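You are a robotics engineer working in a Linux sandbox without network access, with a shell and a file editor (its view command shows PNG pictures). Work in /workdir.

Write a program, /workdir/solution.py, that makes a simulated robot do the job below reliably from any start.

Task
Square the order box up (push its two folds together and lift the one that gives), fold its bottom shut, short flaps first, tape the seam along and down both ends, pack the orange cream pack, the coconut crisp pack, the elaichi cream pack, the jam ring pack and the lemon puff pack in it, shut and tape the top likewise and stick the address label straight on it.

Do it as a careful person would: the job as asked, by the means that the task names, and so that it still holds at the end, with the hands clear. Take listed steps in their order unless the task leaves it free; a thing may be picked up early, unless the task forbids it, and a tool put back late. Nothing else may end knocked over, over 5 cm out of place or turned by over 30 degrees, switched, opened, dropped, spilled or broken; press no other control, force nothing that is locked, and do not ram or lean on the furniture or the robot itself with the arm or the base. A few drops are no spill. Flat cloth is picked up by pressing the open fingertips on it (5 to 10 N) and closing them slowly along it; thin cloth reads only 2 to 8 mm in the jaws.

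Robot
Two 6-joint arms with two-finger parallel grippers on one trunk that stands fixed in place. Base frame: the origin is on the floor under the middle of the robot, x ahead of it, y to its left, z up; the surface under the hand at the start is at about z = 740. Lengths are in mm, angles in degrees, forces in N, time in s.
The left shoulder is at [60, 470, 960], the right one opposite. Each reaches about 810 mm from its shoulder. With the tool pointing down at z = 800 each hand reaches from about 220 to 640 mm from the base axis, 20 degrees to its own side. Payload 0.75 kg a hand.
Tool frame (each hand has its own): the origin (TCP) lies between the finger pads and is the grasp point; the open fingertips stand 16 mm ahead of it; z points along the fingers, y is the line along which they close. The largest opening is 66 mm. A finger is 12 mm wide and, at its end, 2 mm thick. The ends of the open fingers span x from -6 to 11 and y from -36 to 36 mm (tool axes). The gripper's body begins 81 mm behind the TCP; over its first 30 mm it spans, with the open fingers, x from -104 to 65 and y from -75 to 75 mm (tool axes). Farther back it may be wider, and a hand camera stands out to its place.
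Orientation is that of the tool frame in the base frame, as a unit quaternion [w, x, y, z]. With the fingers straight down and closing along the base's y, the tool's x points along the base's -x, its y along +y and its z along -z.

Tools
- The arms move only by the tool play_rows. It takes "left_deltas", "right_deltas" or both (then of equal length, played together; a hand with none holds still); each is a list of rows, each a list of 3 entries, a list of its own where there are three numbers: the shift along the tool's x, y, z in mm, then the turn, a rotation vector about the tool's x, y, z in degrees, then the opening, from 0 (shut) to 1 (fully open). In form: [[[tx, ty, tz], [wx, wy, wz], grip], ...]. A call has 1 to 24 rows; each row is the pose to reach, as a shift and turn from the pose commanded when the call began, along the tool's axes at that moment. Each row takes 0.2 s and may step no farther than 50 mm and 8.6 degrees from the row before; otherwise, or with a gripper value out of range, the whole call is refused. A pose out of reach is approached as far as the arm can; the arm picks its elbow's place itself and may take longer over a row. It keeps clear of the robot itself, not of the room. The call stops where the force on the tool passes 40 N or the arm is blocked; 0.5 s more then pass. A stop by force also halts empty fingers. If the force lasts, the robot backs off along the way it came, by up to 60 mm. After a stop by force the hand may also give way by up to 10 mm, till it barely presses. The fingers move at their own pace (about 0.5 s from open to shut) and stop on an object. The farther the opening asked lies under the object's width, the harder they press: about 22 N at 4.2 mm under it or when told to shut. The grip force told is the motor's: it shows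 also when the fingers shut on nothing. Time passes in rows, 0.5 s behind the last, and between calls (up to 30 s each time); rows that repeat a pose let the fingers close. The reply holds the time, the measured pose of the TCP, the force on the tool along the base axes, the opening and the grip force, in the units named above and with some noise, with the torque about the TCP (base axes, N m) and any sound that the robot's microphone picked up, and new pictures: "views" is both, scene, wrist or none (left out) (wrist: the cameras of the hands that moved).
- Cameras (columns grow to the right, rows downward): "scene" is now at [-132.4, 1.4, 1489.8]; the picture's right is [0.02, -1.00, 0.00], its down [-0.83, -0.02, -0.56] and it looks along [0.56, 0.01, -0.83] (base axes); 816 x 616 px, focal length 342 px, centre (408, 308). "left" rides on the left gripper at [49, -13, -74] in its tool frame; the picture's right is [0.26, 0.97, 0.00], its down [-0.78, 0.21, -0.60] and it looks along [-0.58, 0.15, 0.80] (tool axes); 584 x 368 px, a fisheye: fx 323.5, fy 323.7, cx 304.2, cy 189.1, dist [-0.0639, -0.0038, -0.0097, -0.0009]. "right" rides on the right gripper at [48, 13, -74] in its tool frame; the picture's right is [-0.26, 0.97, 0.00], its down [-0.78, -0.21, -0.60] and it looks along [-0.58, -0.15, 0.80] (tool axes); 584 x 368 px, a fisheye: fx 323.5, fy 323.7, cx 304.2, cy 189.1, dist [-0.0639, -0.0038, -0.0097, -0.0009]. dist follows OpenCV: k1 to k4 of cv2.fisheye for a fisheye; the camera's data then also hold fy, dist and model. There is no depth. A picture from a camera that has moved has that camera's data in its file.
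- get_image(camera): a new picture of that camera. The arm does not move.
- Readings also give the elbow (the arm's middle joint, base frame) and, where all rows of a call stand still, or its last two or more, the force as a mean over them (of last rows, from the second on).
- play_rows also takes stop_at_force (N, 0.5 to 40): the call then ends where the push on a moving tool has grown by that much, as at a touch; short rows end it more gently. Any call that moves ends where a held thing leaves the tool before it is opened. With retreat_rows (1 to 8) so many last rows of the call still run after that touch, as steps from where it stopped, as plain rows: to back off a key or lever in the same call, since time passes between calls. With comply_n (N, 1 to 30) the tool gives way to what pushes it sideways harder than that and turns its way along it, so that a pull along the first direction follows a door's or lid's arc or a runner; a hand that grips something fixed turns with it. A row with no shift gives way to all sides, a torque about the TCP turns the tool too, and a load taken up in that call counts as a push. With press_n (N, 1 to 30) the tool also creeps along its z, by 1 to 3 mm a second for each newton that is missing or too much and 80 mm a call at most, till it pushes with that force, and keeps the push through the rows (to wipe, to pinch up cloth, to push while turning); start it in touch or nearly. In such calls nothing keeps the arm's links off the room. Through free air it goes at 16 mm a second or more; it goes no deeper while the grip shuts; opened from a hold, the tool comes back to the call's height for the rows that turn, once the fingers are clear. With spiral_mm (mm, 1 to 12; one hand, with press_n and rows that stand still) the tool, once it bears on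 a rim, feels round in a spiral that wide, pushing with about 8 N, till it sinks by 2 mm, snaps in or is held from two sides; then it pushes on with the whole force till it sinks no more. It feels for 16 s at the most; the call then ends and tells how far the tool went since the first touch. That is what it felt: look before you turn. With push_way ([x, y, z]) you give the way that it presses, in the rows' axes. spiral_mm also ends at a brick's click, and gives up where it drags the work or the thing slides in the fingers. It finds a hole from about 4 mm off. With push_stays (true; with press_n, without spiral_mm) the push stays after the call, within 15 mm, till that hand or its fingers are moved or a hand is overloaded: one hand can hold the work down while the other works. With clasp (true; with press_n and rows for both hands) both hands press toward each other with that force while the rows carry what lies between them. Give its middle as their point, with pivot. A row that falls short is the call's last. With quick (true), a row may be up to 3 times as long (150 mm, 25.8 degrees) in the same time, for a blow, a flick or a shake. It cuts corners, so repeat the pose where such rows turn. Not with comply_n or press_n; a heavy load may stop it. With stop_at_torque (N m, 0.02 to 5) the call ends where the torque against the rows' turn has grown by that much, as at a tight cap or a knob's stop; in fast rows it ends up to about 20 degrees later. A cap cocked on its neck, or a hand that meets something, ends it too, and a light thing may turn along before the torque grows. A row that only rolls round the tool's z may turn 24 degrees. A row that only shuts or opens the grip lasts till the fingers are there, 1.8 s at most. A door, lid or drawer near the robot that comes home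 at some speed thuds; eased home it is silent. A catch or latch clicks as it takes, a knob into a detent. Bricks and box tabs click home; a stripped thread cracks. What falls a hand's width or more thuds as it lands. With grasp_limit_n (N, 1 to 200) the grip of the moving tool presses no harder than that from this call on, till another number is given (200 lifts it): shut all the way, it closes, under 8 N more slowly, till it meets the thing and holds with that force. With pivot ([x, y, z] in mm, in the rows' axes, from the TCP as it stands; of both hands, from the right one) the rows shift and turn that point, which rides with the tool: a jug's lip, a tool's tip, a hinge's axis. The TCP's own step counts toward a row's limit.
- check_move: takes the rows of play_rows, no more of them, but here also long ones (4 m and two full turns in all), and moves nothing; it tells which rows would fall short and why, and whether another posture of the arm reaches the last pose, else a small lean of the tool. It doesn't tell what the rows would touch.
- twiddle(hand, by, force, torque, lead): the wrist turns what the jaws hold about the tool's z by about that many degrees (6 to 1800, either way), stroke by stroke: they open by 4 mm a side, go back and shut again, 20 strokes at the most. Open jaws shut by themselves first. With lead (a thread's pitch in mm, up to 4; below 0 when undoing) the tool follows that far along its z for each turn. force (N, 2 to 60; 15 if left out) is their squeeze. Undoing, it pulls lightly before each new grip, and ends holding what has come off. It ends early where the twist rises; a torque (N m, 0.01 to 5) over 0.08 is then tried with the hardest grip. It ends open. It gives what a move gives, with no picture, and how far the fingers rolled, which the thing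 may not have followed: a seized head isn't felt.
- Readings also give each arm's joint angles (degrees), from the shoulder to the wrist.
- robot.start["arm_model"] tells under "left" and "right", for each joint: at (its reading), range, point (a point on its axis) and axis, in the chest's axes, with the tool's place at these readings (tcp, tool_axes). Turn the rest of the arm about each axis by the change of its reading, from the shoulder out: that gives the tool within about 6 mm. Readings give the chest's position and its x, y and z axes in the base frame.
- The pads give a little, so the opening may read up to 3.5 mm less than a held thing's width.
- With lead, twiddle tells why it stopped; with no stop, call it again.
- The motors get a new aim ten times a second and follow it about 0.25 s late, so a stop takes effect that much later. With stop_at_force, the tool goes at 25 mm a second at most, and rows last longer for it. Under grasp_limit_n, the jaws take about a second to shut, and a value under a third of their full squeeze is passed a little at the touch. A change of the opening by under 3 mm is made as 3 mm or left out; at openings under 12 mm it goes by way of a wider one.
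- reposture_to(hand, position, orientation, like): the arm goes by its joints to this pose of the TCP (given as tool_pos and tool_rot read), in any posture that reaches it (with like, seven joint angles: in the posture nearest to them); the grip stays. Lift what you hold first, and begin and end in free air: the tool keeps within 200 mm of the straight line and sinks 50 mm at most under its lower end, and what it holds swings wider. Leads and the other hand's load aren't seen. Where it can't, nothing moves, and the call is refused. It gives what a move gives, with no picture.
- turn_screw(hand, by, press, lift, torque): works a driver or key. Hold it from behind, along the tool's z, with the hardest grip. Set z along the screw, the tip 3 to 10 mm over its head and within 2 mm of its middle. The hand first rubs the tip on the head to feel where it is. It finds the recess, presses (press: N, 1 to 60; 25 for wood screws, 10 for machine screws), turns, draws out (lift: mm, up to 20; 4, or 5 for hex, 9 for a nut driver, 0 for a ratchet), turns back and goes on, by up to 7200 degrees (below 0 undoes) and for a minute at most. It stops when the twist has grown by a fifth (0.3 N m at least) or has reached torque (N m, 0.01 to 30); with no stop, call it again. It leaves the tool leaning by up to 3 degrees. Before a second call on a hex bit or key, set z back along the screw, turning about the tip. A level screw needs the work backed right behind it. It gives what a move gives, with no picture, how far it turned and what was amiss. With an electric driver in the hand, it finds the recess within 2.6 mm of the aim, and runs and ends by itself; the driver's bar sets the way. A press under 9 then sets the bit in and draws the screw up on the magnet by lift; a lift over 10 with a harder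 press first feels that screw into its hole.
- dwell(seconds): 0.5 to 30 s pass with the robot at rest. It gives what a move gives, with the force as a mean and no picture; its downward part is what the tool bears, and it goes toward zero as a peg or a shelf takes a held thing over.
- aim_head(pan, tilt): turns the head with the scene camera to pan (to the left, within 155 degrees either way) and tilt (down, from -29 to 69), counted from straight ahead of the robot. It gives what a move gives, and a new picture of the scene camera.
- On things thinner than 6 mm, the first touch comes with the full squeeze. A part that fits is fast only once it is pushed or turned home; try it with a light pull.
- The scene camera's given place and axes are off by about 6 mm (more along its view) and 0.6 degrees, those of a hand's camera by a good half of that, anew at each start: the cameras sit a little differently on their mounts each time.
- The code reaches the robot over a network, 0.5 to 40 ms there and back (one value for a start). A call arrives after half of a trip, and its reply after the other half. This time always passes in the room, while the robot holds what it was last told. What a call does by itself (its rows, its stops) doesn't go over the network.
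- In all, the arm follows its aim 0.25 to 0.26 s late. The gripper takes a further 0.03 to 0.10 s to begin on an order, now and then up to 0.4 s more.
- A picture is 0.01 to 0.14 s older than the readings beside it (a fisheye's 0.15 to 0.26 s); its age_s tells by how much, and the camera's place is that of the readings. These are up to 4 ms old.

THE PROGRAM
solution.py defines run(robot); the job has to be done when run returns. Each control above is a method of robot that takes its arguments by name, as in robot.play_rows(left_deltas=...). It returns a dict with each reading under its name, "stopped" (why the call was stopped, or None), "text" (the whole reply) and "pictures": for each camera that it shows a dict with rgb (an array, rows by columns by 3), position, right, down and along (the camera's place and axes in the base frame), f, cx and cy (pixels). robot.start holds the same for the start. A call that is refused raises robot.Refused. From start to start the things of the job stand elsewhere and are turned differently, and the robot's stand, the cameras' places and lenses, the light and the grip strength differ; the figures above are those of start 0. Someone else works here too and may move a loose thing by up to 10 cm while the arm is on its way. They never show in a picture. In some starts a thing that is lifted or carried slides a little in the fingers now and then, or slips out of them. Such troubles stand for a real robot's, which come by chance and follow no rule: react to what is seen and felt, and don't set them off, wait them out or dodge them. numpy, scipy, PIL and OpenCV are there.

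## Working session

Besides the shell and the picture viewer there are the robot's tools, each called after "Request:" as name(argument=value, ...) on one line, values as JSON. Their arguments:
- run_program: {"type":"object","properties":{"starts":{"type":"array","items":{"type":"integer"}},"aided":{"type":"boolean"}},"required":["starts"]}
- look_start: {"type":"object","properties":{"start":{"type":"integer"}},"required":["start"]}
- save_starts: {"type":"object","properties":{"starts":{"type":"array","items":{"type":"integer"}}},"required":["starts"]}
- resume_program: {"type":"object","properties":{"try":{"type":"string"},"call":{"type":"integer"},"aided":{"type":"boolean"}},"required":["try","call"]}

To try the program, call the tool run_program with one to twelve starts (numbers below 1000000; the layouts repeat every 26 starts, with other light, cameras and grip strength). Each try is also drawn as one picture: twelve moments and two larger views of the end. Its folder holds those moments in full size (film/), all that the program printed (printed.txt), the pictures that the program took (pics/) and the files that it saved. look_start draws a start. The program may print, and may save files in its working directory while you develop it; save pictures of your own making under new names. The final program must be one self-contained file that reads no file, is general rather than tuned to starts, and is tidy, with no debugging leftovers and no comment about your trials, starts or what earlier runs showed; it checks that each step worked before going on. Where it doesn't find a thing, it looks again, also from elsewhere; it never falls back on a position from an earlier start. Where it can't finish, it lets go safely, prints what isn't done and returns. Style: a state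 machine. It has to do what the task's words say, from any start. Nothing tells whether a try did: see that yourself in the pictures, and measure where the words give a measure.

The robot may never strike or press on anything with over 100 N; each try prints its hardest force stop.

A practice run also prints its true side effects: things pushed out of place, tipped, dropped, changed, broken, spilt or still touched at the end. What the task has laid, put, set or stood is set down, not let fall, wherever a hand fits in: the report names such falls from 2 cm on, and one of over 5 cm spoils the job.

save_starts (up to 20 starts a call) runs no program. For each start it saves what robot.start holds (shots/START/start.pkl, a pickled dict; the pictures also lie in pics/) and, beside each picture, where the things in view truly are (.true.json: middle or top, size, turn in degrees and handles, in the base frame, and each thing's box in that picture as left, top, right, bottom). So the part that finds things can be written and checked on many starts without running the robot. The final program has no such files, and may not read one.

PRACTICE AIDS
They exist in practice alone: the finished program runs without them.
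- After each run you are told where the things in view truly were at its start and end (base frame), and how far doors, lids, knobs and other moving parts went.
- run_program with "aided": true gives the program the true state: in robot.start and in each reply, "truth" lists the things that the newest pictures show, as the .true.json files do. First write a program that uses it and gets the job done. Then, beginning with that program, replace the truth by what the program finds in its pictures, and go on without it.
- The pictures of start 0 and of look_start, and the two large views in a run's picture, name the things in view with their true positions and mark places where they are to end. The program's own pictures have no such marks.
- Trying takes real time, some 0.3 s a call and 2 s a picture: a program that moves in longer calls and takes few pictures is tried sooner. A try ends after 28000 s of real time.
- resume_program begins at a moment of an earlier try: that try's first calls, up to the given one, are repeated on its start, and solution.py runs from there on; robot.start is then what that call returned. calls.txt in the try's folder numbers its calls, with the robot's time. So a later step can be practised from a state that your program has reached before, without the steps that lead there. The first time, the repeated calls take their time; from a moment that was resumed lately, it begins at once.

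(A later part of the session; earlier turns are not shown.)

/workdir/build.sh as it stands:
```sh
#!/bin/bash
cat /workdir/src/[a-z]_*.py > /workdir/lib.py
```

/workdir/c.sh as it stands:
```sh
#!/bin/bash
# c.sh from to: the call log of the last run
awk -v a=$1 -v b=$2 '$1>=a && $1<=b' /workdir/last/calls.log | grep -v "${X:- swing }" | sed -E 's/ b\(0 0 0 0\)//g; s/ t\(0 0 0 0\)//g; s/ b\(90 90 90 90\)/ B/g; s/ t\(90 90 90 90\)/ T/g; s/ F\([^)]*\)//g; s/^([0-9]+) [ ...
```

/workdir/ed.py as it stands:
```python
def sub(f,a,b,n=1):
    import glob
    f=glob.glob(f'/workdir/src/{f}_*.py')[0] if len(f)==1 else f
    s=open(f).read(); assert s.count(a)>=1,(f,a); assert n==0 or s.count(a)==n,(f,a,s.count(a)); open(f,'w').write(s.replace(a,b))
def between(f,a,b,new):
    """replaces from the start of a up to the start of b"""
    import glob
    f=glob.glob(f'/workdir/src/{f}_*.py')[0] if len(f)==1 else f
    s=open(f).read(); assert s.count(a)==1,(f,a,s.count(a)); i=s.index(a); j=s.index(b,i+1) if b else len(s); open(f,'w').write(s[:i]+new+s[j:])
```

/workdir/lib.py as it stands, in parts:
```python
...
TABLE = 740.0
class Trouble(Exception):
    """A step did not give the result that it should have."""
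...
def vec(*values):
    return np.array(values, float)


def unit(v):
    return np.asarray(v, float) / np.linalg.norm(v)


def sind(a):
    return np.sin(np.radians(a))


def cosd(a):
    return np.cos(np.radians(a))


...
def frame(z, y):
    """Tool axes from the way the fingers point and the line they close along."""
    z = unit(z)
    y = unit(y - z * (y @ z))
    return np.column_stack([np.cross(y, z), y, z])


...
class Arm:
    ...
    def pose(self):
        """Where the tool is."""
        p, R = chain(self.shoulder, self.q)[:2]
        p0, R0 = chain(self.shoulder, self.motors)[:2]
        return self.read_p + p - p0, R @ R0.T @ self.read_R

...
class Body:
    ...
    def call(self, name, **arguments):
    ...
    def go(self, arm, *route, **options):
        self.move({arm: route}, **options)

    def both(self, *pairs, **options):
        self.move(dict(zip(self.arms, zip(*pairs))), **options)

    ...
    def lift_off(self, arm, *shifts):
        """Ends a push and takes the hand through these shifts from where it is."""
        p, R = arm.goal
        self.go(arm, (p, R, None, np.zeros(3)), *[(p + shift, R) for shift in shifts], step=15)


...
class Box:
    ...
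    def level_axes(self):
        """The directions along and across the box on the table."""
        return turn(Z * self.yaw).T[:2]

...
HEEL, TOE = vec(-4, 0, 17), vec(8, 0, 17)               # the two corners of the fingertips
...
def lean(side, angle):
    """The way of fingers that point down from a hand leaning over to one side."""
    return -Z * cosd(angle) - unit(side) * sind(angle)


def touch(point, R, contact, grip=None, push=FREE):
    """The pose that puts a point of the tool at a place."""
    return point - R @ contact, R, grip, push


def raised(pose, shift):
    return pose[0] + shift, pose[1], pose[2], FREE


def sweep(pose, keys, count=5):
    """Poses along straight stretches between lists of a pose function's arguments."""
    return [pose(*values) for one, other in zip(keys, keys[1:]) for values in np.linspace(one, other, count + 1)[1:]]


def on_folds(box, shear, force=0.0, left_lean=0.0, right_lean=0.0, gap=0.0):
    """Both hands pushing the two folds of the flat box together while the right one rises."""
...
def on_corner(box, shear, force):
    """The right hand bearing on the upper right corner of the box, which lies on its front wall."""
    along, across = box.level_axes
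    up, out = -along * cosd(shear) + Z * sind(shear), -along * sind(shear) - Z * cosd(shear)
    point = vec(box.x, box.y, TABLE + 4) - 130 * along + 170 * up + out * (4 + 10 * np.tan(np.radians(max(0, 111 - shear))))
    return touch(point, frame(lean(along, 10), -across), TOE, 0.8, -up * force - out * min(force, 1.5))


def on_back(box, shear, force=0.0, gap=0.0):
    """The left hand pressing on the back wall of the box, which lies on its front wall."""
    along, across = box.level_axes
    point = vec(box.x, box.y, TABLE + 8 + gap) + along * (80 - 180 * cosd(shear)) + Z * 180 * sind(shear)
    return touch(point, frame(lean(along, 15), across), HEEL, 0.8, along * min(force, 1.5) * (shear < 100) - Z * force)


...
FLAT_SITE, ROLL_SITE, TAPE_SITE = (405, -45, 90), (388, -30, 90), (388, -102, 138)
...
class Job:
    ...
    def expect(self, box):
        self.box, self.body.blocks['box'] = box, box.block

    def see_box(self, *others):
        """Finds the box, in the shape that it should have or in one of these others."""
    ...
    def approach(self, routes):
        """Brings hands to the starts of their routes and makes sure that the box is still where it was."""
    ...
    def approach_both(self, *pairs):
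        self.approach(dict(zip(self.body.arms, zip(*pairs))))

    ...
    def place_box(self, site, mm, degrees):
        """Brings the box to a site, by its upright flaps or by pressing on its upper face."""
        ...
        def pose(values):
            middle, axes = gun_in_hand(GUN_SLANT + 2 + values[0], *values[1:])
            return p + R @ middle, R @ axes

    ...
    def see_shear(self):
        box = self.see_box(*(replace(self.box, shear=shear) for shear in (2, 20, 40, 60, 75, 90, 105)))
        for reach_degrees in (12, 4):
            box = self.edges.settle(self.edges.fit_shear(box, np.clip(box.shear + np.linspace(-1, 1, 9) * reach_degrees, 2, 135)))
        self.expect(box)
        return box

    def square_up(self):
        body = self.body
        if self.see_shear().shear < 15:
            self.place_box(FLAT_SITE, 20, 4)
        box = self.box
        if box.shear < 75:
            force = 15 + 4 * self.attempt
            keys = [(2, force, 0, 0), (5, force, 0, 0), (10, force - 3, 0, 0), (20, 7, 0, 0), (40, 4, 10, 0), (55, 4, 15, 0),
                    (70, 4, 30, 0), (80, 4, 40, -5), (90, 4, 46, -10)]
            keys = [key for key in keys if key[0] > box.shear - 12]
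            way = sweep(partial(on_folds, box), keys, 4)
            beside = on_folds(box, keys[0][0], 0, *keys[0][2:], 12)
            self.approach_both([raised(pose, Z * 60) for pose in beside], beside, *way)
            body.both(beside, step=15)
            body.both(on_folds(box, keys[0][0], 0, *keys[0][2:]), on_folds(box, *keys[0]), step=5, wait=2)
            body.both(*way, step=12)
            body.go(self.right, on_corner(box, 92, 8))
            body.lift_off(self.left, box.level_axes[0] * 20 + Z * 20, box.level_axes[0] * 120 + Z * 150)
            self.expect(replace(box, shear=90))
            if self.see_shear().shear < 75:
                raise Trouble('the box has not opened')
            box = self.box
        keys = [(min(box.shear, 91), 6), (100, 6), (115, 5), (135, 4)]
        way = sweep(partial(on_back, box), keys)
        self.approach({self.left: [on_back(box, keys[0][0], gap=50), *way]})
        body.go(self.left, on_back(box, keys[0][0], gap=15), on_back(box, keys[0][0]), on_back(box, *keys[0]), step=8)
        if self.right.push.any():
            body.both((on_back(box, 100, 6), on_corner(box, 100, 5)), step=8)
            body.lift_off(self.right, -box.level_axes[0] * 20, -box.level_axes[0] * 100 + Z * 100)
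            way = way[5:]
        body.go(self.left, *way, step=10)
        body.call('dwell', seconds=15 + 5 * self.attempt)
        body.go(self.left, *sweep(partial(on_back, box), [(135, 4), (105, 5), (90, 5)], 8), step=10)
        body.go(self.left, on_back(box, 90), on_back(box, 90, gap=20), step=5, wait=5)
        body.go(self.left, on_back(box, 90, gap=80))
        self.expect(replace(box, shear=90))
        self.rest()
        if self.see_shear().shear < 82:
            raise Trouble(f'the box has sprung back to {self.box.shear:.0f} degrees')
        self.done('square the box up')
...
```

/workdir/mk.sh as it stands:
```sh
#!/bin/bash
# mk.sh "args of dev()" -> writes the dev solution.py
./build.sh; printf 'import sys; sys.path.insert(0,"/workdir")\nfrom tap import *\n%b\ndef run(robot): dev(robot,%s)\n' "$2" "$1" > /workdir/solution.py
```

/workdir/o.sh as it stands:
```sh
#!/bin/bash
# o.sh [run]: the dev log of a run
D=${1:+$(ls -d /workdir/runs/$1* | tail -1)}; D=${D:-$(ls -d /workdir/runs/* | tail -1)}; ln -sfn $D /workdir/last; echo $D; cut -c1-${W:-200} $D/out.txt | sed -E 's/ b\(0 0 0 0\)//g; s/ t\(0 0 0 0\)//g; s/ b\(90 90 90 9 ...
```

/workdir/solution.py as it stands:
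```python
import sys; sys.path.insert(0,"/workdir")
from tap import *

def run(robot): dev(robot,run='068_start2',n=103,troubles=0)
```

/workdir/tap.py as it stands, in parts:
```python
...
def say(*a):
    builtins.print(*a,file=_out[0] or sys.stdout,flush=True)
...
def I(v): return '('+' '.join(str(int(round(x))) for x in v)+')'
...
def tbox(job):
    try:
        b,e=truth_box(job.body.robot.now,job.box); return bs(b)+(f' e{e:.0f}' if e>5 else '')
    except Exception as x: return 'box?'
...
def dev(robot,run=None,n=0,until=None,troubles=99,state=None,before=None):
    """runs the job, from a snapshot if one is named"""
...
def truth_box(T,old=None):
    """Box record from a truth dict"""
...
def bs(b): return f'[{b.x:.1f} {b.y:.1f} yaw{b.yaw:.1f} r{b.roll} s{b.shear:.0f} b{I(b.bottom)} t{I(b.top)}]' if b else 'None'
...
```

Request:
resume_program(try="068_start2", call=103, aided=true)

```text
start 2: the program ran to its end; ended at 160 s after 29 calls; force stops 0; side effects: none; picture: runs/069_start2/film.png
truly, at the start (base frame, mm): order box middle [467.0, 104.0, 742.0], turned -82.0 degrees; orange cream pack middle [367.0, 371.0, 766.0], turned -84.0 degrees; order box inside top [420.0, 97.0, 833.0], turned -82.0 degrees; coconut crisp pack middle [431.0, 382.0, 766.0], turned -87.0 degrees; elaichi cream pack middle [495.0, 381.0, 766.0], turned -83.0 degrees; jam ring pack middle [558.0, 393.0, 766.0], turned -86.0 degrees; lemon puff pack middle [622.0, 392.0, 766.0], turned -84.0 degrees; address label middle [700.0, -188.0, 815.0], turned -91.0 degrees; order box back bottom flap middle [394.0, -88.0, 752.0], turned to 0.0 degrees (shut 90.0, open 0.0); order box front bottom flap middle [369.0, 90.0, 742.0], turned to 0.0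 degrees (shut 90.0, open 0.0); order box left bottom flap middle [367.0, 130.0, 749.0], turned to 0.0 degrees (shut 90.0, open 0.0); order box back wall middle [492.0, -74.0, 752.0], turned to 178.0 degrees (shut 90.0, open 0.0); order box left wall middle [461.0, 143.0, 749.0], turned to 2.0 degrees (shut 90.0, open 0.0); order tray middle [495.0, 384.0, 746.0], turned -85.0 degrees; order box back top flap middle [590.0, -60.0, 752.0], turned to 0.0 degrees (shut 90.0, open 0.0); order box front top flap middle [564.0, 118.0, 742.0], turned to 0.0 degrees (shut 90.0, open 0.0)
truly, at the end (base frame, mm): order box middle [437.0, -5.0, 742.0], turned -88.0 degrees; orange cream pack middle [367.0, 371.0, 766.0], turned -84.0 degrees; order box inside top [390.0, -7.0, 833.0], turned -88.0 degrees; coconut crisp pack middle [431.0, 382.0, 766.0], turned -87.0 degrees; elaichi cream pack middle [495.0, 381.0, 766.0], turned -83.0 degrees; jam ring pack middle [558.0, 393.0, 766.0], turned -86.0 degrees; lemon puff pack middle [622.0, 392.0, 766.0], turned -84.0 degrees; address label middle [700.0, -188.0, 815.0], turned -91.0 degrees; order box left wall middle [435.0, 35.0, 750.0], turned to 2.9 degrees (shut 90.0, open 0.0); order box left top flap middle [530.0, 39.0, 750.0], turned to -0.2 degrees (shut 90.0, open 0.0); order box left bottom flap middle [340.0, 31.0, 750.0], turned to 0.1 degrees (shut 90.0, open 0.0); order box front top flap middle [535.0, -1.0, 742.0], turned to 0.5 degrees (shut 90.0, open 0.0); order box front bottom flap middle [338.0, -9.0, 742.0], turned to 0.3 degrees (shut 90.0, open 0.0); order box back wall middle [444.0, -185.0, 755.0], turned to 177.1 degrees (shut 90.0, open 0.0); order box right bottom flap middle [351.0, -229.0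, 746.0], turned to 0.1 degrees (shut 90.0, open 0.0); order box back bottom flap middle [345.0, -189.0, 755.0], turned to 0.2 degrees (shut 90.0, open 0.0)
truly, parts that move: order box back bottom flap turns from 90 (shut) to 0 (open) degrees: 0 at the start, 0 to 0.2 on the way, 0.2 at the end; order box front bottom flap turns from 90 (shut) to 0 (open) degrees: 0 at the start, 0 to 0.3 on the way, 0.3 at the end; order box left bottom flap turns from 90 (shut) to 0 (open) degrees: 0 at the start, 0 to 0.1 on the way, 0.1 at the end; order box back wall turns from 90 (shut) to 0 (open) degrees: 178 at the start, 162.3 to 178 on the way, 177.1 at the end; order box left wall turns from 90 (shut) to 0 (open) degrees: 2 at the start, 2 to 17.7 on the way, 2.9 at the end; order box back top flap turns from 90 (shut) to 0 (open) degrees: 0 at the start, 0 to 0.2 on the way, 0.2 at the end; order box front top flap turns from 90 (shut) to 0 (open) degrees: 0 at the start, 0 to 0.5 on the way, 0.5 at the end; order box left top flap turns from 90 (shut) to 0 (open) degrees: 0 at the start, -0.2 to 0 on the way, -0.2 at the end
```

```bash
cd /workdir && ./o.sh
```

```text
/workdir/runs/069_start2
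== 103 square_up try0 t=106 real=45 None e99
    105 see_box [463.8 103.8 yaw98.1 r90 s2] c0.21 TNone e99
    105 see_shear [463.8 103.8 yaw98.1 r90 s2]
    120 see_box [417.4 -30.9 yaw90.5 r90 s2] c0.15 T[419.8 -31.1 yaw90.7 r90 s2]
  !! at square_up:1525/both:386/move:364/_play:378
  !! 130 stopped in row 10 (right hand): the arm was blocked (hand on something outside); the commanded pose is now the measured one
HALT 130
END 132 t=160 real=89
```

```bash
cd /workdir && ./c.sh 115 132; cat runs/024_start1/solution.py; cut -c1-220 runs/024_start1/out.txt | tail -22
```

```text
115 approach:1313 look scene
116 slide_box:1361 L(450 172 766) lag(-3 0 -4) push(-1 1 -3) o53 | R(493 -122 768) lag(-3 1 -2) push(0 -1 -6) o53   [466.5 103.8 yaw98.2 r90 s2]
117 slide_box:1363 L(404 28 765) lag(0 4 -5) push(0 -1 -2) o53 | R(403 -274 769) lag(-2 0 -1) push(0 -1 -3) o52   [419.6 -30.9 yaw90.8 r90 s2]
118 slide_box:1363 L(405 25 831) lag(1 1 0) push(0 0 0) o53 | R(405 -274 831) lag(0 0 0) push(-1 0 1) o53   [419.8 -31.1 yaw90.7 r90 s2]
120 seek:1265 look scene
124 approach:1313 look scene
125 square_up:1523 L(417 121 760) lag(1 1 1) push(0 0 -1) o53 | R(421 -362 759) lag(0 -1 0) push(-2 0 3) o53   [419.8 -31.1 yaw90.7 r90 s2]
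126 square_up:1524 L(419 107 760) lag(3 0 1) push(-2 -13 1) o53 | R(421 -350 759) lag(1 -1 0) push(-1 15 0) o53   [420.4 -29.4 yaw90.3 r90 s2]
127 square_up:1525 L(421 121 756) lag(5 8 -2) push(0 -7 1) o53 | R(425 -326 862) lag(5 -17 -1) push(-2 11 0) o53   [423.2 -13.2 yaw90.5 r90 s2] e71
130 square_up:1525 L(430 142 755) lag(0 -1 1) push(1 0 -2) o53 | R(445 -296 904) lag(0 0 1) push(0 0 0) o53   [436.7 -5.2 yaw92.3 r90 s3]
132  look scene
import sys; sys.path.insert(0,'/workdir')
from tap import *
def run(robot):
    b=restore(robot,'020_start1',63); L,R=b.arms; O=np.zeros(3); VERB[0]=False
    def both(*W,**k): b.move({L:[w[0] for w in W],R:[w[1] for w in W]},**k)
    def show(t=''):
        n=b.robot.now; say(b.robot.n,t,armstr(L),armstr(R),[n[k]['now'] for k in('left wall','right wall') if k in n][:1],n.get('order box',{}).get('centre'),n.get('order box',{}).get('tilt'))
    c,yaw=vec(414,95,740),2; ex,ey,_=turn(Z*yaw).T
    RL=lambda a: frame(-Z*cosd(a)-ey*sind(a),-ex); RR=lambda a: frame(-Z*cosd(a)+ey*sind(a),ex)
    def at(th,f,s=0,aL=0,aR=0,dz=0,out=0):
        p=c+ey*(130-s); d=-ey*(260+180*cosd(th))+Z*176*(sind(th)-sind(2)); u=unit(d); k=8+4*sind(th)+out
        return tip(p+ey*k+Z*3,RL(aL),.8,ey*(u@ey)*f),tip(p+d-ey*k+Z*(3+dz),RR(aR),.8,-u*f)
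    def sweep(a0,a1,**k):
        n=int(max(abs(a1[0]-a0[0])/3,abs(a1[2]-a0[2])/10))+2; both(*[at(*v) for v in np.linspace(a0,a1,n)[1:]],**k); show(a1[:2])
    both(at(2,0,out=10),step=10); both(at(2,0),at(2,5),step=5); both(at(2,15),at(5,15),wait=2); show()
    K=[(5,15,0,0,0,0),(10,12,0,0,0,0),(20,7,0,0,0,0),(40,4,0,10,0,-3),(55,4,0,15,0,-6),(55,4,140,15,0,-6),(70,4,140,30,0,-8),(80,4,140,40,-5,-8),(90,4,140,46,-10,-8)]
    for k0,k1 in zip(K,K[1:]): sweep(k0,k1)
    b.look(); show()
    k=K[-1]
    for k1 in((80,2,140,46,-5,-8),(70,1,140,46,0,-8),(60,0,140,46,0,-8),(50,0,140,46,0,-8),(90,4,140,46,-10,-8),(97,4,140,46,-15,-8),(104,4,140,46,-20,-8),(90,2,140,46,-10,-8),(80,1,140,46,-5,-8),(70,0,140,46,0,-8),(55,0,140,46,0,-8)):
        sweep(k,k1); k=k1
    b.call('dwell',seconds=10); show()
66  L(410 234 759) lag(1 0 0) push(0 -14 1) F(-2 18 0) o53 R(426 -224 768) lag(1 -1 0) push(-1 15 0) F(2 -17 -2) o53 [4.9] None None
67 (10, 12) L(410 233 759) lag(1 0 0) push(0 -11 1) F(0 12 -1) o53 R(426 -222 783) lag(1 -2 0) push(-2 12 1) F(0 -12 -2) o53 [9.6] None None
68 (20, 7) L(410 233 759) lag(1 -1 0) push(-1 -6 1) F(1 6 2) o53 R(426 -218 812) lag(2 -5 -1) push(-1 8 0) F(1 -7 -2) o53 [13.7] None None
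69 (40, 4) L(412 246 757) lag(3 8 -2) push(-1 -7 2) F(3 6 -3) o53 R(432 -197 862) lag(9 -14 -1) push(-1 9 -2) F(-1 -9 -1) o53 [13.8] None None
70 (55, 4) L(409 243 757) lag(0 3 -2) push(0 -4 3) F(2 4 -4) o53 R(426 -155 892) lag(4 -5 1) push(1 7 -3) F(-3 -8 3) o53 [50.9] None None
71 (55, 4) L(415 106 756) lag(2 5 -2) push(1 -6 0) F(-4 9 0) o53 R(429 -291 894) lag(2 -2 3) push(0 4 -4) F(4 -3 3) o53 [51.8] None None
72 (70, 4) L(415 107 755) lag(1 2 -2) push(-1 -3 3) F(1 3 -3) o53 R(430 -255 915) lag(4 -7 5) push(1 7 -8) F(-3 -9 9) o53 [66.9] None None
73 (80, 4) L(414 109 754) lag(1 1 -1) push(0 -4 1) F(1 3 -1) o53 R(429 -218 927) lag(4 -2 9) push(0 5 -11) F(-2 -6 13) o53 [79.6] None None
74 (90, 4) L(413 109 754) lag(-1 0 0) push(0 -3 0) F(1 3 0) o53 R(427 -181 932) lag(3 3 12) push(-2 2 -12) F(0 -4 14) o53 [91.8] None None
76  L(413 109 753) lag(-1 0 -1) push(0 -3 1) F(0 3 1) o53 R(427 -181 932) lag(3 3 12) push(-2 2 -12) F(0 -3 14) o53 [91.8] [420.0, -39.0, 746.0] 2
77 (80, 2) L(412 109 753) lag(-1 0 -1) push(0 -2 0) F(1 1 -1) o53 R(428 -217 927) lag(3 -1 9) push(0 3 -9) F(4 0 8) o53 [80.2] [420.0, -39.0, 746.0] 2
78 (70, 1) L(412 109 753) lag(-2 1 -1) push(1 -2 0) F(1 1 0) o53 R(430 -251 916) lag(4 -3 5) push(1 2 -6) F(4 0 4) o53 [68.7] [420.0, -39.0, 745.0] 1
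79 (60, 0) L(412 110 753) lag(-1 2 -2) push(1 -1 0) F(-1 1 2) o53 R(429 -279 899) lag(2 -3 2) push(0 2 -3) F(4 0 1) o53 [57.9] [419.0, -38.0, 745.0] 1
80 (50, 0) L(412 110 753) lag(-1 2 -2) push(2 -2 -1) F(-3 2 2) o53 R(428 -301 882) lag(1 0 2) push(0 0 -2) F(1 -1 0) o53 [48.7] [419.0, -38.0, 744.0] 1
81 (90, 4) L(414 111 752) lag(0 2 -2) push(0 -4 1) F(1 1 0) o53 R(427 -182 932) lag(3 3 11) push(-1 3 -11) F(-1 -4 15) o53 [90.8] [421.0, -37.0, 745.0] 2
82 (97, 4) L(414 111 752) lag(0 2 -2) push(0 -4 1) F(1 2 0) o53 R(424 -155 932) lag(1 6 13) push(-1 1 -13) F(1 -2 15) o53 [99.3] [421.0, -37.0, 746.0] 2
83 (104, 4) L(413 110 752) lag(0 2 -2) push(0 -4 1) F(0 3 0) o53 R(421 -129 928) lag(-1 9 13) push(-3 -2 -12) F(1 0 15) o53 [107.8] [420.0, -38.0, 747.0] 2
84 (90, 2) L(412 109 752) lag(-2 1 -2) push(0 -2 1) F(2 2 1) o53 R(425 -181 932) lag(1 3 11) push(1 2 -12) F(4 2 10) o53 [91.4] [419.0, -38.0, 746.0] 2
85 (80, 1) L(412 109 752) lag(-2 1 -2) push(0 -1 1) F(0 0 0) o53 R(427 -217 927) lag(2 -1 9) push(1 3 -9) F(4 -1 7) o53 [79.9] [419.0, -38.0, 745.0] 2
86 (70, 0) L(412 109 752) lag(-2 1 -2) push(1 -1 0) F(-1 1 2) o53 R(429 -252 915) lag(3 -3 5) push(1 2 -6) F(3 0 4) o53 [68.3] [419.0, -38.0, 745.0] 1
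87 (55, 0) L(412 110 752) lag(-2 2 -2) push(2 -2 -1) F(-2 3 2) o53 R(429 -291 890) lag(1 -2 1) push(0 1 -2) F(4 0 0) o53 [53.1] [419.0, -38.0, 744.0] 1
88  L(412 109 752) lag(-1 1 -2) push(1 -2 0) F(-2 3 2) o53 R(428 -292 890) lag(0 -3 1) push(1 2 -2) F(2 1 -1) o53 [53.0] [419.0, -38.0, 744.0] 1
```

View /workdir/runs/069_start2/p/132_scene.png

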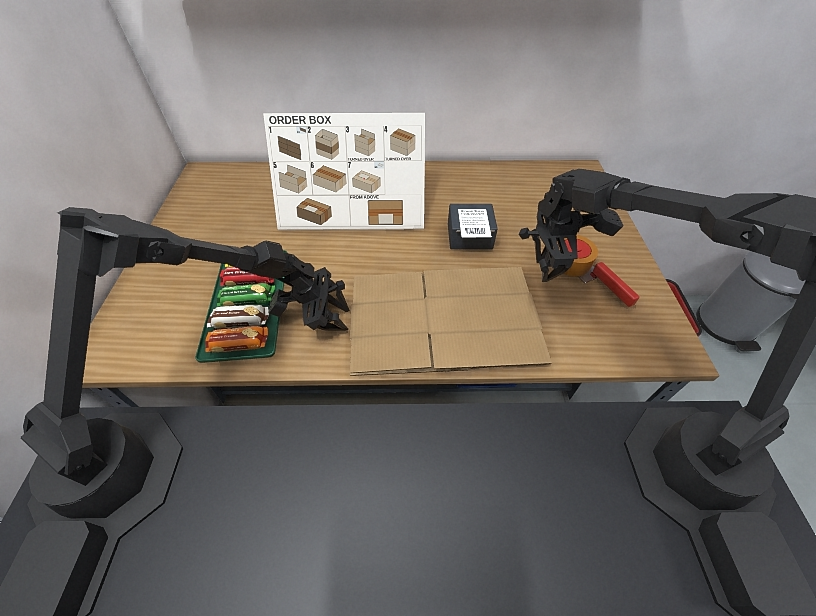

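```bash
cd /workdir && python - <<'EOF'
from ed import *
between('h',"            force = 15 + 4 * self.attempt","            keys = [key for key",'''            force = 18 + 3 * self.attempt
            keys = [(2, force, 0, 0), (5, force, 0, 0), (10, force, 0, 0), (20, force - 3, 0, 0), (30, force - 8, 4, 0),
                    (40, 6, 10, 0), (55, 4, 15, 0), (70, 4, 30, 0), (80, 4, 40, -5), (90, 4, 46, -10)]
''')
sub('h',"            body.both(*way, step=12)\n            body.go(self.right, on_corner","            for first in range(0, len(way), 4):\n                body.both(*way[first:first + 4], step=12)\n            body.go(self.right, on_corner")
sub('/workdir/tap.py',"return bs(b)+(f' e{e:.0f}' if e>5 else '')","return (bs(b) if b else '')+(f' e{e:.0f}' if 5<e<99 else '')+(f\" tilt{job.body.robot.now['order box']['tilt']:.0f}\" if 'order box' in job.body.robot.now and b and b.roll==90 else '')")
EOF
./mk.sh "run='068_start2',n=103,troubles=0"
```

```text
(no output)
```

Request:
resume_program(try="068_start2", call=103, aided=true)

```text
start 2: the program ran to its end; ended at 180 s after 38 calls; force stops 0; side effects: none; picture: runs/070_start2/film.png
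truly, at the start (base frame, mm): order box middle [467.0, 104.0, 742.0], turned -82.0 degrees; orange cream pack middle [367.0, 371.0, 766.0], turned -84.0 degrees; order box inside top [420.0, 97.0, 833.0], turned -82.0 degrees; coconut crisp pack middle [431.0, 382.0, 766.0], turned -87.0 degrees; elaichi cream pack middle [495.0, 381.0, 766.0], turned -83.0 degrees; jam ring pack middle [558.0, 393.0, 766.0], turned -86.0 degrees; lemon puff pack middle [622.0, 392.0, 766.0], turned -84.0 degrees; address label middle [700.0, -188.0, 815.0], turned -91.0 degrees; order box back bottom flap middle [394.0, -88.0, 752.0], turned to 0.0 degrees (shut 90.0, open 0.0); order box front bottom flap middle [369.0, 90.0, 742.0], turned to 0.0 degrees (shut 90.0, open 0.0); order box left bottom flap middle [367.0, 130.0, 749.0], turned to 0.0 degrees (shut 90.0, open 0.0); order box back wall middle [492.0, -74.0, 752.0], turned to 178.0 degrees (shut 90.0, open 0.0); order box left wall middle [461.0, 143.0, 749.0], turned to 2.0 degrees (shut 90.0, open 0.0); order tray middle [495.0, 384.0, 746.0], turned -85.0 degrees; order box back top flap middle [590.0, -60.0, 752.0], turned to 0.0 degrees (shut 90.0, open 0.0); order box front top flap middle [564.0, 118.0, 742.0], turned to 0.0 degrees (shut 90.0, open 0.0)
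truly, at the end (base frame, mm): order box middle [406.0, 50.0, 742.0], turned -89.0 degrees; orange cream pack middle [367.0, 371.0, 766.0], turned -84.0 degrees; order box inside top [359.0, 49.0, 833.0], turned -89.0 degrees; coconut crisp pack middle [431.0, 382.0, 766.0], turned -87.0 degrees; elaichi cream pack middle [495.0, 381.0, 766.0], turned -83.0 degrees; jam ring pack middle [558.0, 393.0, 766.0], turned -86.0 degrees; lemon puff pack middle [622.0, 392.0, 766.0], turned -84.0 degrees; address label middle [700.0, -188.0, 815.0], turned -91.0 degrees; order box back wall middle [409.0, -117.0, 812.0], turned to 158.2 degrees (shut 90.0, open 0.0); order box back top flap middle [507.0, -116.0, 812.0], turned to 0.0 degrees (shut 90.0, open 0.0); order box back bottom flap middle [310.0, -118.0, 812.0], turned to 0.0 degrees (shut 90.0, open 0.0); order box right bottom flap middle [314.0, -165.0, 775.0], turned to 0.1 degrees (shut 90.0, open 0.0); order box left wall middle [406.0, 97.0, 779.0], turned to 21.8 degrees (shut 90.0, open 0.0); order box left bottom flap middle [311.0, 96.0, 779.0], turned to 0.2 degrees (shut 90.0, open 0.0); order box left top flap middle [501.0, 98.0, 779.0], turned to 0.2 degrees (shut 90.0, open 0.0); order tray middle [495.0, 384.0, 746.0], turned -85.0 degrees
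truly, parts that move: order box back bottom flap turns from 90 (shut) to 0 (open) degrees: 0 at the start, 0 to 0 on the way, 0 at the end; order box front bottom flap turns from 90 (shut) to 0 (open) degrees: 0 at the start, 0 to 0.4 on the way, 0.4 at the end; order box left bottom flap turns from 90 (shut) to 0 (open) degrees: 0 at the start, 0 to 0.2 on the way, 0.2 at the end; order box back wall turns from 90 (shut) to 0 (open) degrees: 178 at the start, 87.3 to 178 on the way, 158.2 at the end; order box left wall turns from 90 (shut) to 0 (open) degrees: 2 at the start, 2 to 92.7 on the way, 21.8 at the end; order box back top flap turns from 90 (shut) to 0 (open) degrees: 0 at the start, 0 to 0 on the way, 0 at the end; order box front top flap turns from 90 (shut) to 0 (open) degrees: 0 at the start, 0 to 0.2 on the way, 0.2 at the end; order box left top flap turns from 90 (shut) to 0 (open) degrees: 0 at the start, 0 to 0.2 on the way, 0.2 at the end
```

```bash
cd /workdir && ./o.sh; ./c.sh 125 175
```

```text
/workdir/runs/070_start2
== 103 square_up try0 t=106 real=0 
    105 see_box [464.0 103.8 yaw98.1 r90 s2] c0.21 T
    105 see_shear [464.0 103.8 yaw98.1 r90 s2]
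    120 see_box [407.7 -39.1 yaw91.1 r90 s2] c0.15 T[410.0 -39.8 yaw91.5 r90 s2] tilt0
    139 see_box [407.3 49.4 yaw90.6 r90 s20] c0.17 T[406.5 50.0 yaw90.6 r90 s22] tilt0
    139 see_shear [407.3 49.4 yaw90.5 r90 s20]
  !! at square_up:1531
  !! 139 the box has not opened
HALT 139
END 141 t=180 real=66
125 square_up:1523 L(406 112 760) lag(1 1 1) push(1 -1 -1) o53 | R(414 -369 759) lag(0 0 0) push(-1 0 1) o53   [410.1 -39.8 yaw91.5 r90 s2] tilt0
126 square_up:1524 L(407 99 760) lag(2 0 1) push(-1 -18 0) o53 | R(415 -358 759) lag(1 -1 0) push(-1 18 0) o53   [410.8 -37.1 yaw91.1 r90 s2] tilt0
127 square_up:1526 L(408 99 760) lag(2 0 1) push(-2 -16 2) o53 | R(416 -358 768) lag(2 -1 0) push(-3 18 2) o53   [411.4 -37.3 yaw91.1 r90 s5] tilt0
128 square_up:1526 L(408 99 760) lag(3 -1 1) push(-3 -15 2) o53 | R(415 -357 783) lag(2 -2 0) push(-3 18 3) o53   [411.6 -38.0 yaw90.9 r90 s10] tilt0
129 square_up:1526 L(408 99 760) lag(3 -1 1) push(-3 -12 2) o53 | R(415 -350 814) lag(1 -2 1) push(-1 15 -2) o53   [411.3 -38.6 yaw90.9 r90 s20] tilt0
130 square_up:1526 L(405 100 759) lag(0 -2 0) push(-1 -8 2) o53 | R(415 -338 840) lag(2 -3 1) push(-1 11 -3) o53   [409.9 -38.7 yaw91.3 r90 s29] tilt0
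131 square_up:1526 L(405 104 758) lag(0 0 -1) push(-1 -4 3) o53 | R(415 -321 864) lag(2 -4 1) push(-1 7 -3) o53   [409.4 -36.7 yaw91.4 r90 s38] tilt0
132 square_up:1526 L(406 108 756) lag(1 2 -2) push(-1 -3 2) o53 | R(415 -289 895) lag(3 -5 4) push(1 7 -7) o53   [410.1 -34.6 yaw91.4 r90 s52] tilt0
133 square_up:1526 L(406 113 755) lag(1 3 -2) push(-1 -3 3) o53 | R(416 -247 915) lag(4 -5 5) push(0 6 -7) o52   [410.8 -33.3 yaw91.5 r90 s68] tilt1
134 square_up:1526 L(406 114 754) lag(1 1 -1) push(-2 -2 3) o53 | R(415 -210 927) lag(4 1 9) push(-2 3 -9) o53   [411.0 -35.0 yaw91.5 r90 s81] tilt1
135 square_up:1526 L(405 115 754) lag(0 0 0) push(-1 -2 1) o53 | R(413 -174 931) lag(3 4 11) push(-3 1 -11) o52   [410.5 -35.7 yaw91.6 r90 s93] e8 tilt2
136 square_up:1527 R(409 -177 933) lag(-1 -1 1) push(1 2 -8) o53   [407.0 -37.5 yaw91.3 r90 s92] e9 tilt2
137 lift_off:394 L(402 234 904) lag(0 -1 0) push(-1 1 1) o53   [406.5 50.0 yaw90.6 r90 s22] tilt0
139 seek:1265 look scene
141  look scene
```

```bash
cd /workdir && cat runs/028_start1/solution.py; cut -c1-200 runs/028_start1/out.txt | tail; cat runs/030_start1/solution.py; cut -c1-200 runs/030_start1/out.txt | tail -22
```

```text
import sys; sys.path.insert(0,'/workdir')
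from tap import *
def run(robot):
    b=restore(robot,'024_start1',76); L,R=b.arms; O=np.zeros(3); VERB[0]=False
    def ang():
        n=b.robot.now; return [n[k]['now'] for k in('left wall','right wall') if k in n][0]
    def show(t=''):
        n=b.robot.now; say(b.robot.n,t,armstr(R),ang(),n.get('order box',{}).get('centre'),n.get('order box',{}).get('tilt'))
    yaw=2; ex,ey,_=turn(Z*yaw).T
    RR=lambda a: frame(-Z*cosd(a)+ey*sind(a),ex)
    def at(th,f,out=0):
        w=-ey*cosd(th)+Z*sind(th); n=-ey*sind(th)-Z*cosd(th)
        a=np.interp(th,(70,90,105,135),(0,-10,-10,5)); Rr=RR(a)
        p=B+170*w+n*(4+out+10*np.tan(np.radians(max(0,101-a-th))))
        return (p-Rr@vec(8,0,17),Rr,.8,-w*f-n*min(f,1.5))
    def sweep(a0,a1,**k):
        n=int(abs(a1[0]-a0[0])/3)+2; b.go(R,*[at(*v) for v in np.linspace(a0,a1,n)[1:]],**k); show(a1[:2])
    c=vec(*b.robot.now['order box']['centre']); c[2]=744; B=c-ey*130
    b.go(R,at(92,8)); show()
    p,Rl=L.goal; b.go(L,(p+ey*20+Z*20,Rl,None,O),(p+ey*120+Z*150,Rl)); b.swing(L,REST['left']); show()
    th=92
    for top in(125,135,145):
        if top>125:
            c=vec(*b.robot.now['order box']['centre']); c[2]=744; B=c-ey*130
            if th<70: break
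            b.go(R,at(th,0,15),at(th,0,0),at(th,6),step=8); show()
        sweep((th,8),(105,6)); sweep((105,6),(115,4)); sweep((115,4),(top,2)); b.call('dwell',seconds=12); show('held')
        sweep((top,2),(105,2)); sweep((105,2),(90,2)); sweep((90,0,0),(75,0,5)); b.go(R,at(75,0,30),wait=5); show('free')
        b.call('dwell',seconds=5); b.look(); show('10s'); th=ang()
79  R(427 -176 932) lag(2 -1 0) push(-2 0 -7) F(-1 -3 8) o53 91.4 [420.0, -39.0, 742.0] 0
80 (105, 6) R(425 -137 927) lag(2 -2 0) push(-1 0 -5) F(-1 -3 6) o53 104.0 [420.0, -39.0, 742.0] 0
81 (115, 4) R(424 -111 912) lag(2 -4 -5) push(0 0 0) F(-3 -4 1) o53 104.7 [420.0, -11.0, 742.0] 0
82 (125, 2) R(423 -86 900) lag(2 -3 -3) push(0 1 -1) F(-3 -4 0) o53 93.4 [418.0, 53.0, 742.0] 0
83 held R(424 -84 900) lag(2 -1 -3) push(-2 -2 0) F(-2 -2 1) o53 92.4 [419.0, 58.0, 742.0] 0
84 (105, 2) R(422 -134 925) lag(-2 1 -2) push(0 0 0) F(4 4 -1) o53 72.7 [419.0, 61.0, 742.0] 0
85 (90, 2) R(422 -178 930) lag(-3 4 -2) push(0 0 1) F(4 4 -1) o53 36.3 [419.0, 61.0, 742.0] 0
86 (75, 0) R(427 -235 922) lag(0 0 0) push(0 0 0) F(4 3 -2) o53 36.3 [419.0, 61.0, 742.0] 0
87 free R(428 -259 916) lag(0 -1 1) push(0 0 0) F(4 3 0) o53 36.3 [419.0, 61.0, 742.0] 0
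90 10s R(427 -259 917) lag(0 -1 1) push(1 1 -1) F(3 1 0) o53 36.3 [419.0, 61.0, 742.0] 0
import sys; sys.path.insert(0,'/workdir')
from tap import *
def run(robot):
    b=restore(robot,'028_start1',79); L,R=b.arms; O=np.zeros(3); VERB[0]=False
    def ang():
        n=b.robot.now; return [n[k]['now'] for k in('left wall','right wall') if k in n][0]
    def show(t=''):
        n=b.robot.now; say(b.robot.n,t,armstr(L),ang(),n.get('order box',{}).get('centre'),n.get('order box',{}).get('tilt'))
    yaw=2; ex,ey,_=turn(Z*yaw).T; RL=frame(-Z*cosd(22)-ey*sind(22),-ex)
    def at(th,f,up=0):
        w=-ey*cosd(th)+Z*sind(th)
        return (A-ey*50+180*w+Z*(4+up)-RL@vec(-4,0,17),RL,.8,-Z*f+ey*min(f,1.5)*(th<100))
    def sweep(a0,a1,**k):
        n=int(abs(a1[0]-a0[0])/3)+2; b.go(L,*[at(*v) for v in np.linspace(a0,a1,n)[1:]],**k); show(a1[:2])
    th=91
    for top in(125,135,145):
        c=vec(*b.robot.now['order box']['centre']); c[2]=744; A=c+ey*130
        if top==125: b.swing(L,best(L,*at(th,0,50)[:2]))
        if th<70: break
        b.go(L,at(th,0,15),at(th,0,0),at(th,6),step=8); show()
        if top==125:
            p,Rr=R.goal; b.go(R,(p-ey*20,Rr,None,O),(p-ey*100+Z*100,Rr)); b.swing(R,REST['right']); show()
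        sweep((th,6),(105,6)); sweep((105,6),(115,5)); sweep((115,5),(top,4)); b.call('dwell',seconds=12); show('held')
        sweep((top,4),(105,5)); sweep((105,5),(90,5)); b.go(L,at(90,0,0),at(90,0,20),step=5,wait=5); show('free')
        b.call('dwell',seconds=5); b.look(); show('10s'); th=ang()
88 (105, 5) L(416 93 936) lag(1 3 -3) push(0 -1 -3) F(-3 3 2) o53 105.2 [421.0, -40.0, 742.0] 0
89 (90, 5) L(418 47 942) lag(1 4 -3) push(1 -1 -4) F(-3 3 4) o53 90.5 [421.0, -40.0, 742.0] 0
90 free L(417 43 967) lag(0 0 2) push(0 0 -1) F(2 -1 -1) o53 70.3 [421.0, -40.0, 742.0] 0
93 10s L(417 43 970) lag(0 0 4) push(1 -1 -3) F(1 -1 -1) o53 70.3 [421.0, -40.0, 742.0] 0
94  L(419 -17 931) lag(-1 1 -4) push(-1 3 -3) F(1 -2 7) o53 70.1 [421.0, -40.0, 742.0] 0
95 (105, 6) L(414 90 936) lag(-2 1 -3) push(1 -1 -4) F(2 -2 4) o53 105.1 [421.0, -40.0, 742.0] 0
96 (115, 5) L(413 120 926) lag(-2 1 -3) push(1 -1 -3) F(2 -2 3) o53 115.1 [421.0, -40.0, 742.0] 0
97 (135, 4) L(412 170 891) lag(-2 1 -1) push(2 -1 -4) F(2 -2 0) o53 134.4 [421.0, -40.0, 742.0] 0
98 held L(411 171 891) lag(-2 2 -1) push(3 -2 -5) F(2 -2 0) o53 134.4 [421.0, -40.0, 742.0] 0
99 (105, 5) L(417 93 935) lag(1 4 -4) push(1 -2 -3) F(-4 3 2) o53 106.2 [421.0, -42.0, 742.0] 0
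100 (90, 5) L(419 46 942) lag(1 3 -3) push(1 0 -4) F(-4 2 4) o53 91.0 [421.0, -42.0, 742.0] 0
101 free L(418 43 967) lag(0 1 2) push(1 -1 -2) F(0 -1 -1) o53 90.9 [421.0, -42.0, 742.0] 0
104 10s L(419 43 970) lag(1 0 5) push(2 -2 -4) F(2 0 -1) o53 90.9 [421.0, -42.0, 742.0] 0
105  L(418 45 942) lag(0 2 -3) push(-1 2 -4) F(0 -2 8) o53 90.8 [421.0, -42.0, 742.0] 0
106 (105, 6) L(416 89 936) lag(-1 2 -3) push(0 0 -4) F(2 -1 4) o53 105.2 [421.0, -42.0, 742.0] 0
107 (115, 5) L(415 119 925) lag(-1 2 -3) push(1 -1 -3) F(2 -2 2) o53 115.4 [421.0, -42.0, 742.0] 0
108 (145, 4) L(412 191 864) lag(-1 3 -4) push(-1 1 1) F(0 0 3) o53 135.0 [418.0, -48.0, 776.0] 15
109 held L(411 192 862) lag(-1 4 -6) push(-1 0 2) F(1 0 2) o53 135.0 [418.0, -48.0, 778.0] 16
110 (105, 5) L(416 90 935) lag(0 3 -4) push(0 -1 -3) F(-2 3 2) o53 106.4 [419.0, -54.0, 742.0] 0
111 (90, 5) L(418 44 942) lag(0 3 -3) push(2 -1 -4) F(-4 3 3) o53 91.5 [419.0, -55.0, 742.0] 0
112 free L(419 40 967) lag(0 0 2) push(0 0 -1) F(1 0 -2) o53 91.0 [419.0, -55.0, 742.0] 0
115 10s L(419 40 970) lag(1 -1 4) push(0 0 -3) F(1 -1 -2) o53 91.0 [419.0, -55.0, 742.0] 0
```

```bash
cd /workdir && python - <<'EOF'
from ed import *
between('h',"            force = 18 + 3 * self.attempt","        body.go(self.left, *way, step=10)\n        body.call('dwell', seconds=15",'''            force = 18 + 3 * self.attempt
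            keys = [(2, force, 0, 0), (10, force, 0, 0), (20, force - 3, 0, 0), (30, force - 8, 4, 0), (40, 6, 10, 0),
                    (55, 4, 15, 0), (70, 4, 30, 0), (80, 4, 40, -5), (90, 4, 46, -10), (100, 3, 46, -12)]
            keys = [key for key in keys if key[0] > box.shear - 12]
            way = sweep(partial(on_folds, box), keys, 5)
            beside = on_folds(box, keys[0][0], 0, *keys[0][2:], 12)
            self.approach_both([raised(pose, Z * 60) for pose in beside], beside, *way)
            body.both(beside, step=15)
            body.both(on_folds(box, keys[0][0], 0, *keys[0][2:]), on_folds(box, *keys[0]), step=5, wait=2)
            body.both(*way, step=12)
            body.go(self.right, on_corner(box, 100, 15))
            body.call('dwell', seconds=5)
            body.lift_off(self.left, box.level_axes[0] * 20 + Z * 20, box.level_axes[0] * 120 + Z * 150)
            self.expect(replace(box, shear=100))
            if self.see_shear().shear < 75:
                raise Trouble('the box has not opened')
            box = self.box
        keys = [(box.shear, 6), (105, 6), (115, 5), (135, 4)]
        way = sweep(partial(on_back, box), keys)
        self.approach({self.left: [on_back(box, box.shear, gap=50), *way]})
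        body.go(self.left, on_back(box, box.shear, gap=15), on_back(box, box.shear), on_back(box, *keys[0]), step=8)
        if self.right.push.any():
            body.lift_off(self.right, -box.level_axes[0] * 15 + Z * 10, -box.level_axes[0] * 100 + Z * 100)
''')
EOF
./mk.sh "run='068_start2',n=103,troubles=0"
```

```text
(no output)
```

Request:
resume_program(try="068_start2", call=103, aided=true)

```text
start 2: the program ran to its end; ended at 159 s after 29 calls; force stops 0; side effects: none; picture: runs/071_start2/film.png
truly, at the start (base frame, mm): order box middle [467.0, 104.0, 742.0], turned -82.0 degrees; orange cream pack middle [367.0, 371.0, 766.0], turned -84.0 degrees; order box inside top [420.0, 97.0, 833.0], turned -82.0 degrees; coconut crisp pack middle [431.0, 382.0, 766.0], turned -87.0 degrees; elaichi cream pack middle [495.0, 381.0, 766.0], turned -83.0 degrees; jam ring pack middle [558.0, 393.0, 766.0], turned -86.0 degrees; lemon puff pack middle [622.0, 392.0, 766.0], turned -84.0 degrees; address label middle [700.0, -188.0, 815.0], turned -91.0 degrees; order box back bottom flap middle [394.0, -88.0, 752.0], turned to 0.0 degrees (shut 90.0, open 0.0); order box front bottom flap middle [369.0, 90.0, 742.0], turned to 0.0 degrees (shut 90.0, open 0.0); order box left bottom flap middle [367.0, 130.0, 749.0], turned to 0.0 degrees (shut 90.0, open 0.0); order box back wall middle [492.0, -74.0, 752.0], turned to 178.0 degrees (shut 90.0, open 0.0); order box left wall middle [461.0, 143.0, 749.0], turned to 2.0 degrees (shut 90.0, open 0.0); order tray middle [495.0, 384.0, 746.0], turned -85.0 degrees; order box back top flap middle [590.0, -60.0, 752.0], turned to 0.0 degrees (shut 90.0, open 0.0); order box front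 top flap middle [564.0, 118.0, 742.0], turned to 0.0 degrees (shut 90.0, open 0.0)
truly, at the end (base frame, mm): order box middle [436.0, -3.0, 742.0], turned -88.0 degrees; orange cream pack middle [367.0, 371.0, 766.0], turned -84.0 degrees; order box inside top [389.0, -5.0, 834.0], turned -88.0 degrees; coconut crisp pack middle [431.0, 382.0, 766.0], turned -87.0 degrees; elaichi cream pack middle [495.0, 381.0, 766.0], turned -83.0 degrees; jam ring pack middle [558.0, 393.0, 766.0], turned -86.0 degrees; lemon puff pack middle [622.0, 392.0, 766.0], turned -84.0 degrees; address label middle [700.0, -188.0, 815.0], turned -91.0 degrees; order box left wall middle [435.0, 37.0, 749.0], turned to 2.0 degrees (shut 90.0, open 0.0); order box left top flap middle [530.0, 40.0, 749.0], turned to 0.3 degrees (shut 90.0, open 0.0); order box left bottom flap middle [340.0, 34.0, 749.0], turned to 0.3 degrees (shut 90.0, open 0.0); order box front top flap middle [535.0, 0.0, 742.0], turned to 0.0 degrees (shut 90.0, open 0.0); order box front bottom flap middle [338.0, -7.0, 742.0], turned to -0.0 degrees (shut 90.0, open 0.0); order box back wall middle [442.0, -183.0, 752.0], turned to 178.0 degrees (shut 90.0, open 0.0); order box back bottom flap middle [344.0, -186.0, 752.0], turned to 0.3 degrees (shut 90.0, open 0.0); order box back top flap middle [541.0, -180.0, 752.0], turned to 0.4 degrees (shut 90.0, open 0.0)
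truly, parts that move: order box back bottom flap turns from 90 (shut) to 0 (open) degrees: 0 at the start, 0 to 0.3 on the way, 0.3 at the end; order box front bottom flap turns from 90 (shut) to 0 (open) degrees: 0 at the start, 0 to 0.1 on the way, -0 at the end; order box left bottom flap turns from 90 (shut) to 0 (open) degrees: 0 at the start, 0 to 0.3 on the way, 0.3 at the end; order box back wall turns from 90 (shut) to 0 (open) degrees: 178 at the start, 171 to 178 on the way, 178 at the end; order box left wall turns from 90 (shut) to 0 (open) degrees: 2 at the start, 2 to 9 on the way, 2 at the end; order box back top flap turns from 90 (shut) to 0 (open) degrees: 0 at the start, 0 to 0.4 on the way, 0.4 at the end; order box front top flap turns from 90 (shut) to 0 (open) degrees: 0 at the start, 0 to 0.2 on the way, 0 at the end; order box left top flap turns from 90 (shut) to 0 (open) degrees: 0 at the start, 0 to 0.3 on the way, 0.3 at the end
```

```bash
cd /workdir && ./o.sh; ./c.sh 127 150
```

```text
/workdir/runs/071_start2
== 103 square_up try0 t=106 real=0 
    105 see_box [464.0 103.8 yaw98.1 r90 s2] c0.21 T
    105 see_shear [464.0 103.8 yaw98.1 r90 s2]
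    120 see_box [416.3 -30.9 yaw90.7 r90 s2] c0.14 T[418.7 -31.3 yaw91.0 r90 s2] tilt0
  !! at square_up:1525/both:386/move:364/_play:378
  !! 130 stopped in row 7 (right hand): the arm was blocked (hand on something outside); the commanded pose is now the measured one
HALT 130
END 132 t=159 real=44
127 square_up:1525 L(423 129 755) lag(8 15 -3) push(0 -10 -1) o53 | R(429 -312 888) lag(10 -29 1) push(0 16 -6) o53   [427.4 -3.1 yaw90.9 r90 s2] tilt17
130 square_up:1525 L(429 142 754) lag(0 1 0) push(0 0 0) o53 | R(443 -296 907) lag(0 0 1) push(0 0 0) o53   [436.3 -3.2 yaw91.9 r90 s2] tilt0
132  look scene
```

```bash
cd /workdir && cat > solution.py <<'EOF'
import sys; sys.path.insert(0,"/workdir")
from tap import *
def trial(job):
    b=job.body; L,R=b.arms
    job.see_box(); job.place_box(FLAT_SITE,20,4)
    def folds(box,shear,force,ll,rl,gap=0,lz=3,rz=3,down=0):
        along,across=box.level_axes; fold=vec(box.x,box.y,TABLE)+130*along
        chord=-along*(260+180*cosd(shear))+Z*176*(sind(shear)-sind(2)); out=along*gap
        RL,RR=frame(lean(along,ll),across),frame(lean(-along,rl),-across)
        return (touch(fold+out+Z*(lz+12*sind(max(ll,0))),RL,TOE,.8,-along*force-Z*down),touch(fold+chord-out+Z*(rz+12*sind(max(rl,0))),RR,TOE,.8,-unit(chord)*force))
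    def st():
        T=b.robot.now; return f"s{T['left wall']['now']:.1f}/t{T['order box']['tilt']:.1f}"
    first=True
    for ll,rl,lz,rz,down,F in((0,0,3,3,0,18),(14,0,0,3,3,18),(14,8,0,3,3,18),(20,0,0,3,3,18),(-6,0,3,3,0,18),(0,8,3,3,0,18),(0,-6,3,3,0,18),(0,0,3,3,0,25),(0,0,3,3,0,18)):
        box=job.box if first else replace(truth_box(b.robot.now,job.box)[0],shear=2)
        f=lambda s,force,gap=0,d=0: folds(box,s,force,ll,rl,gap,lz+(gap>0)*2,rz,d)
        if first: job.approach_both([raised(p,Z*60) for p in f(2,0,12)],f(2,0,12)); first=False
        b.both(f(2,0,12),step=15); o=[st()]
        b.both(f(2,0),f(2,F,0,down),step=5,wait=2); o.append(st()); z=[round((a.pose[0]+a.pose[1]@TOE)[2]-740,1) for a in b.arms]
        b.both(*[f(s,F,0,down) for s in np.linspace(2,10,6)[1:]]); o.append(st())
        b.call('dwell',seconds=2); o.append(st()); fe=[I(a.felt) for a in b.arms]
        b.both(f(2,F/2),f(2,0),f(2,0,12),step=8,wait=2)
        say((ll,rl,lz,rz,down,F),*o,z,*fe)
    raise Halt
def run(robot): dev(robot,'068_start2',103,before=trial)
EOF
```

```text
(no output)
```

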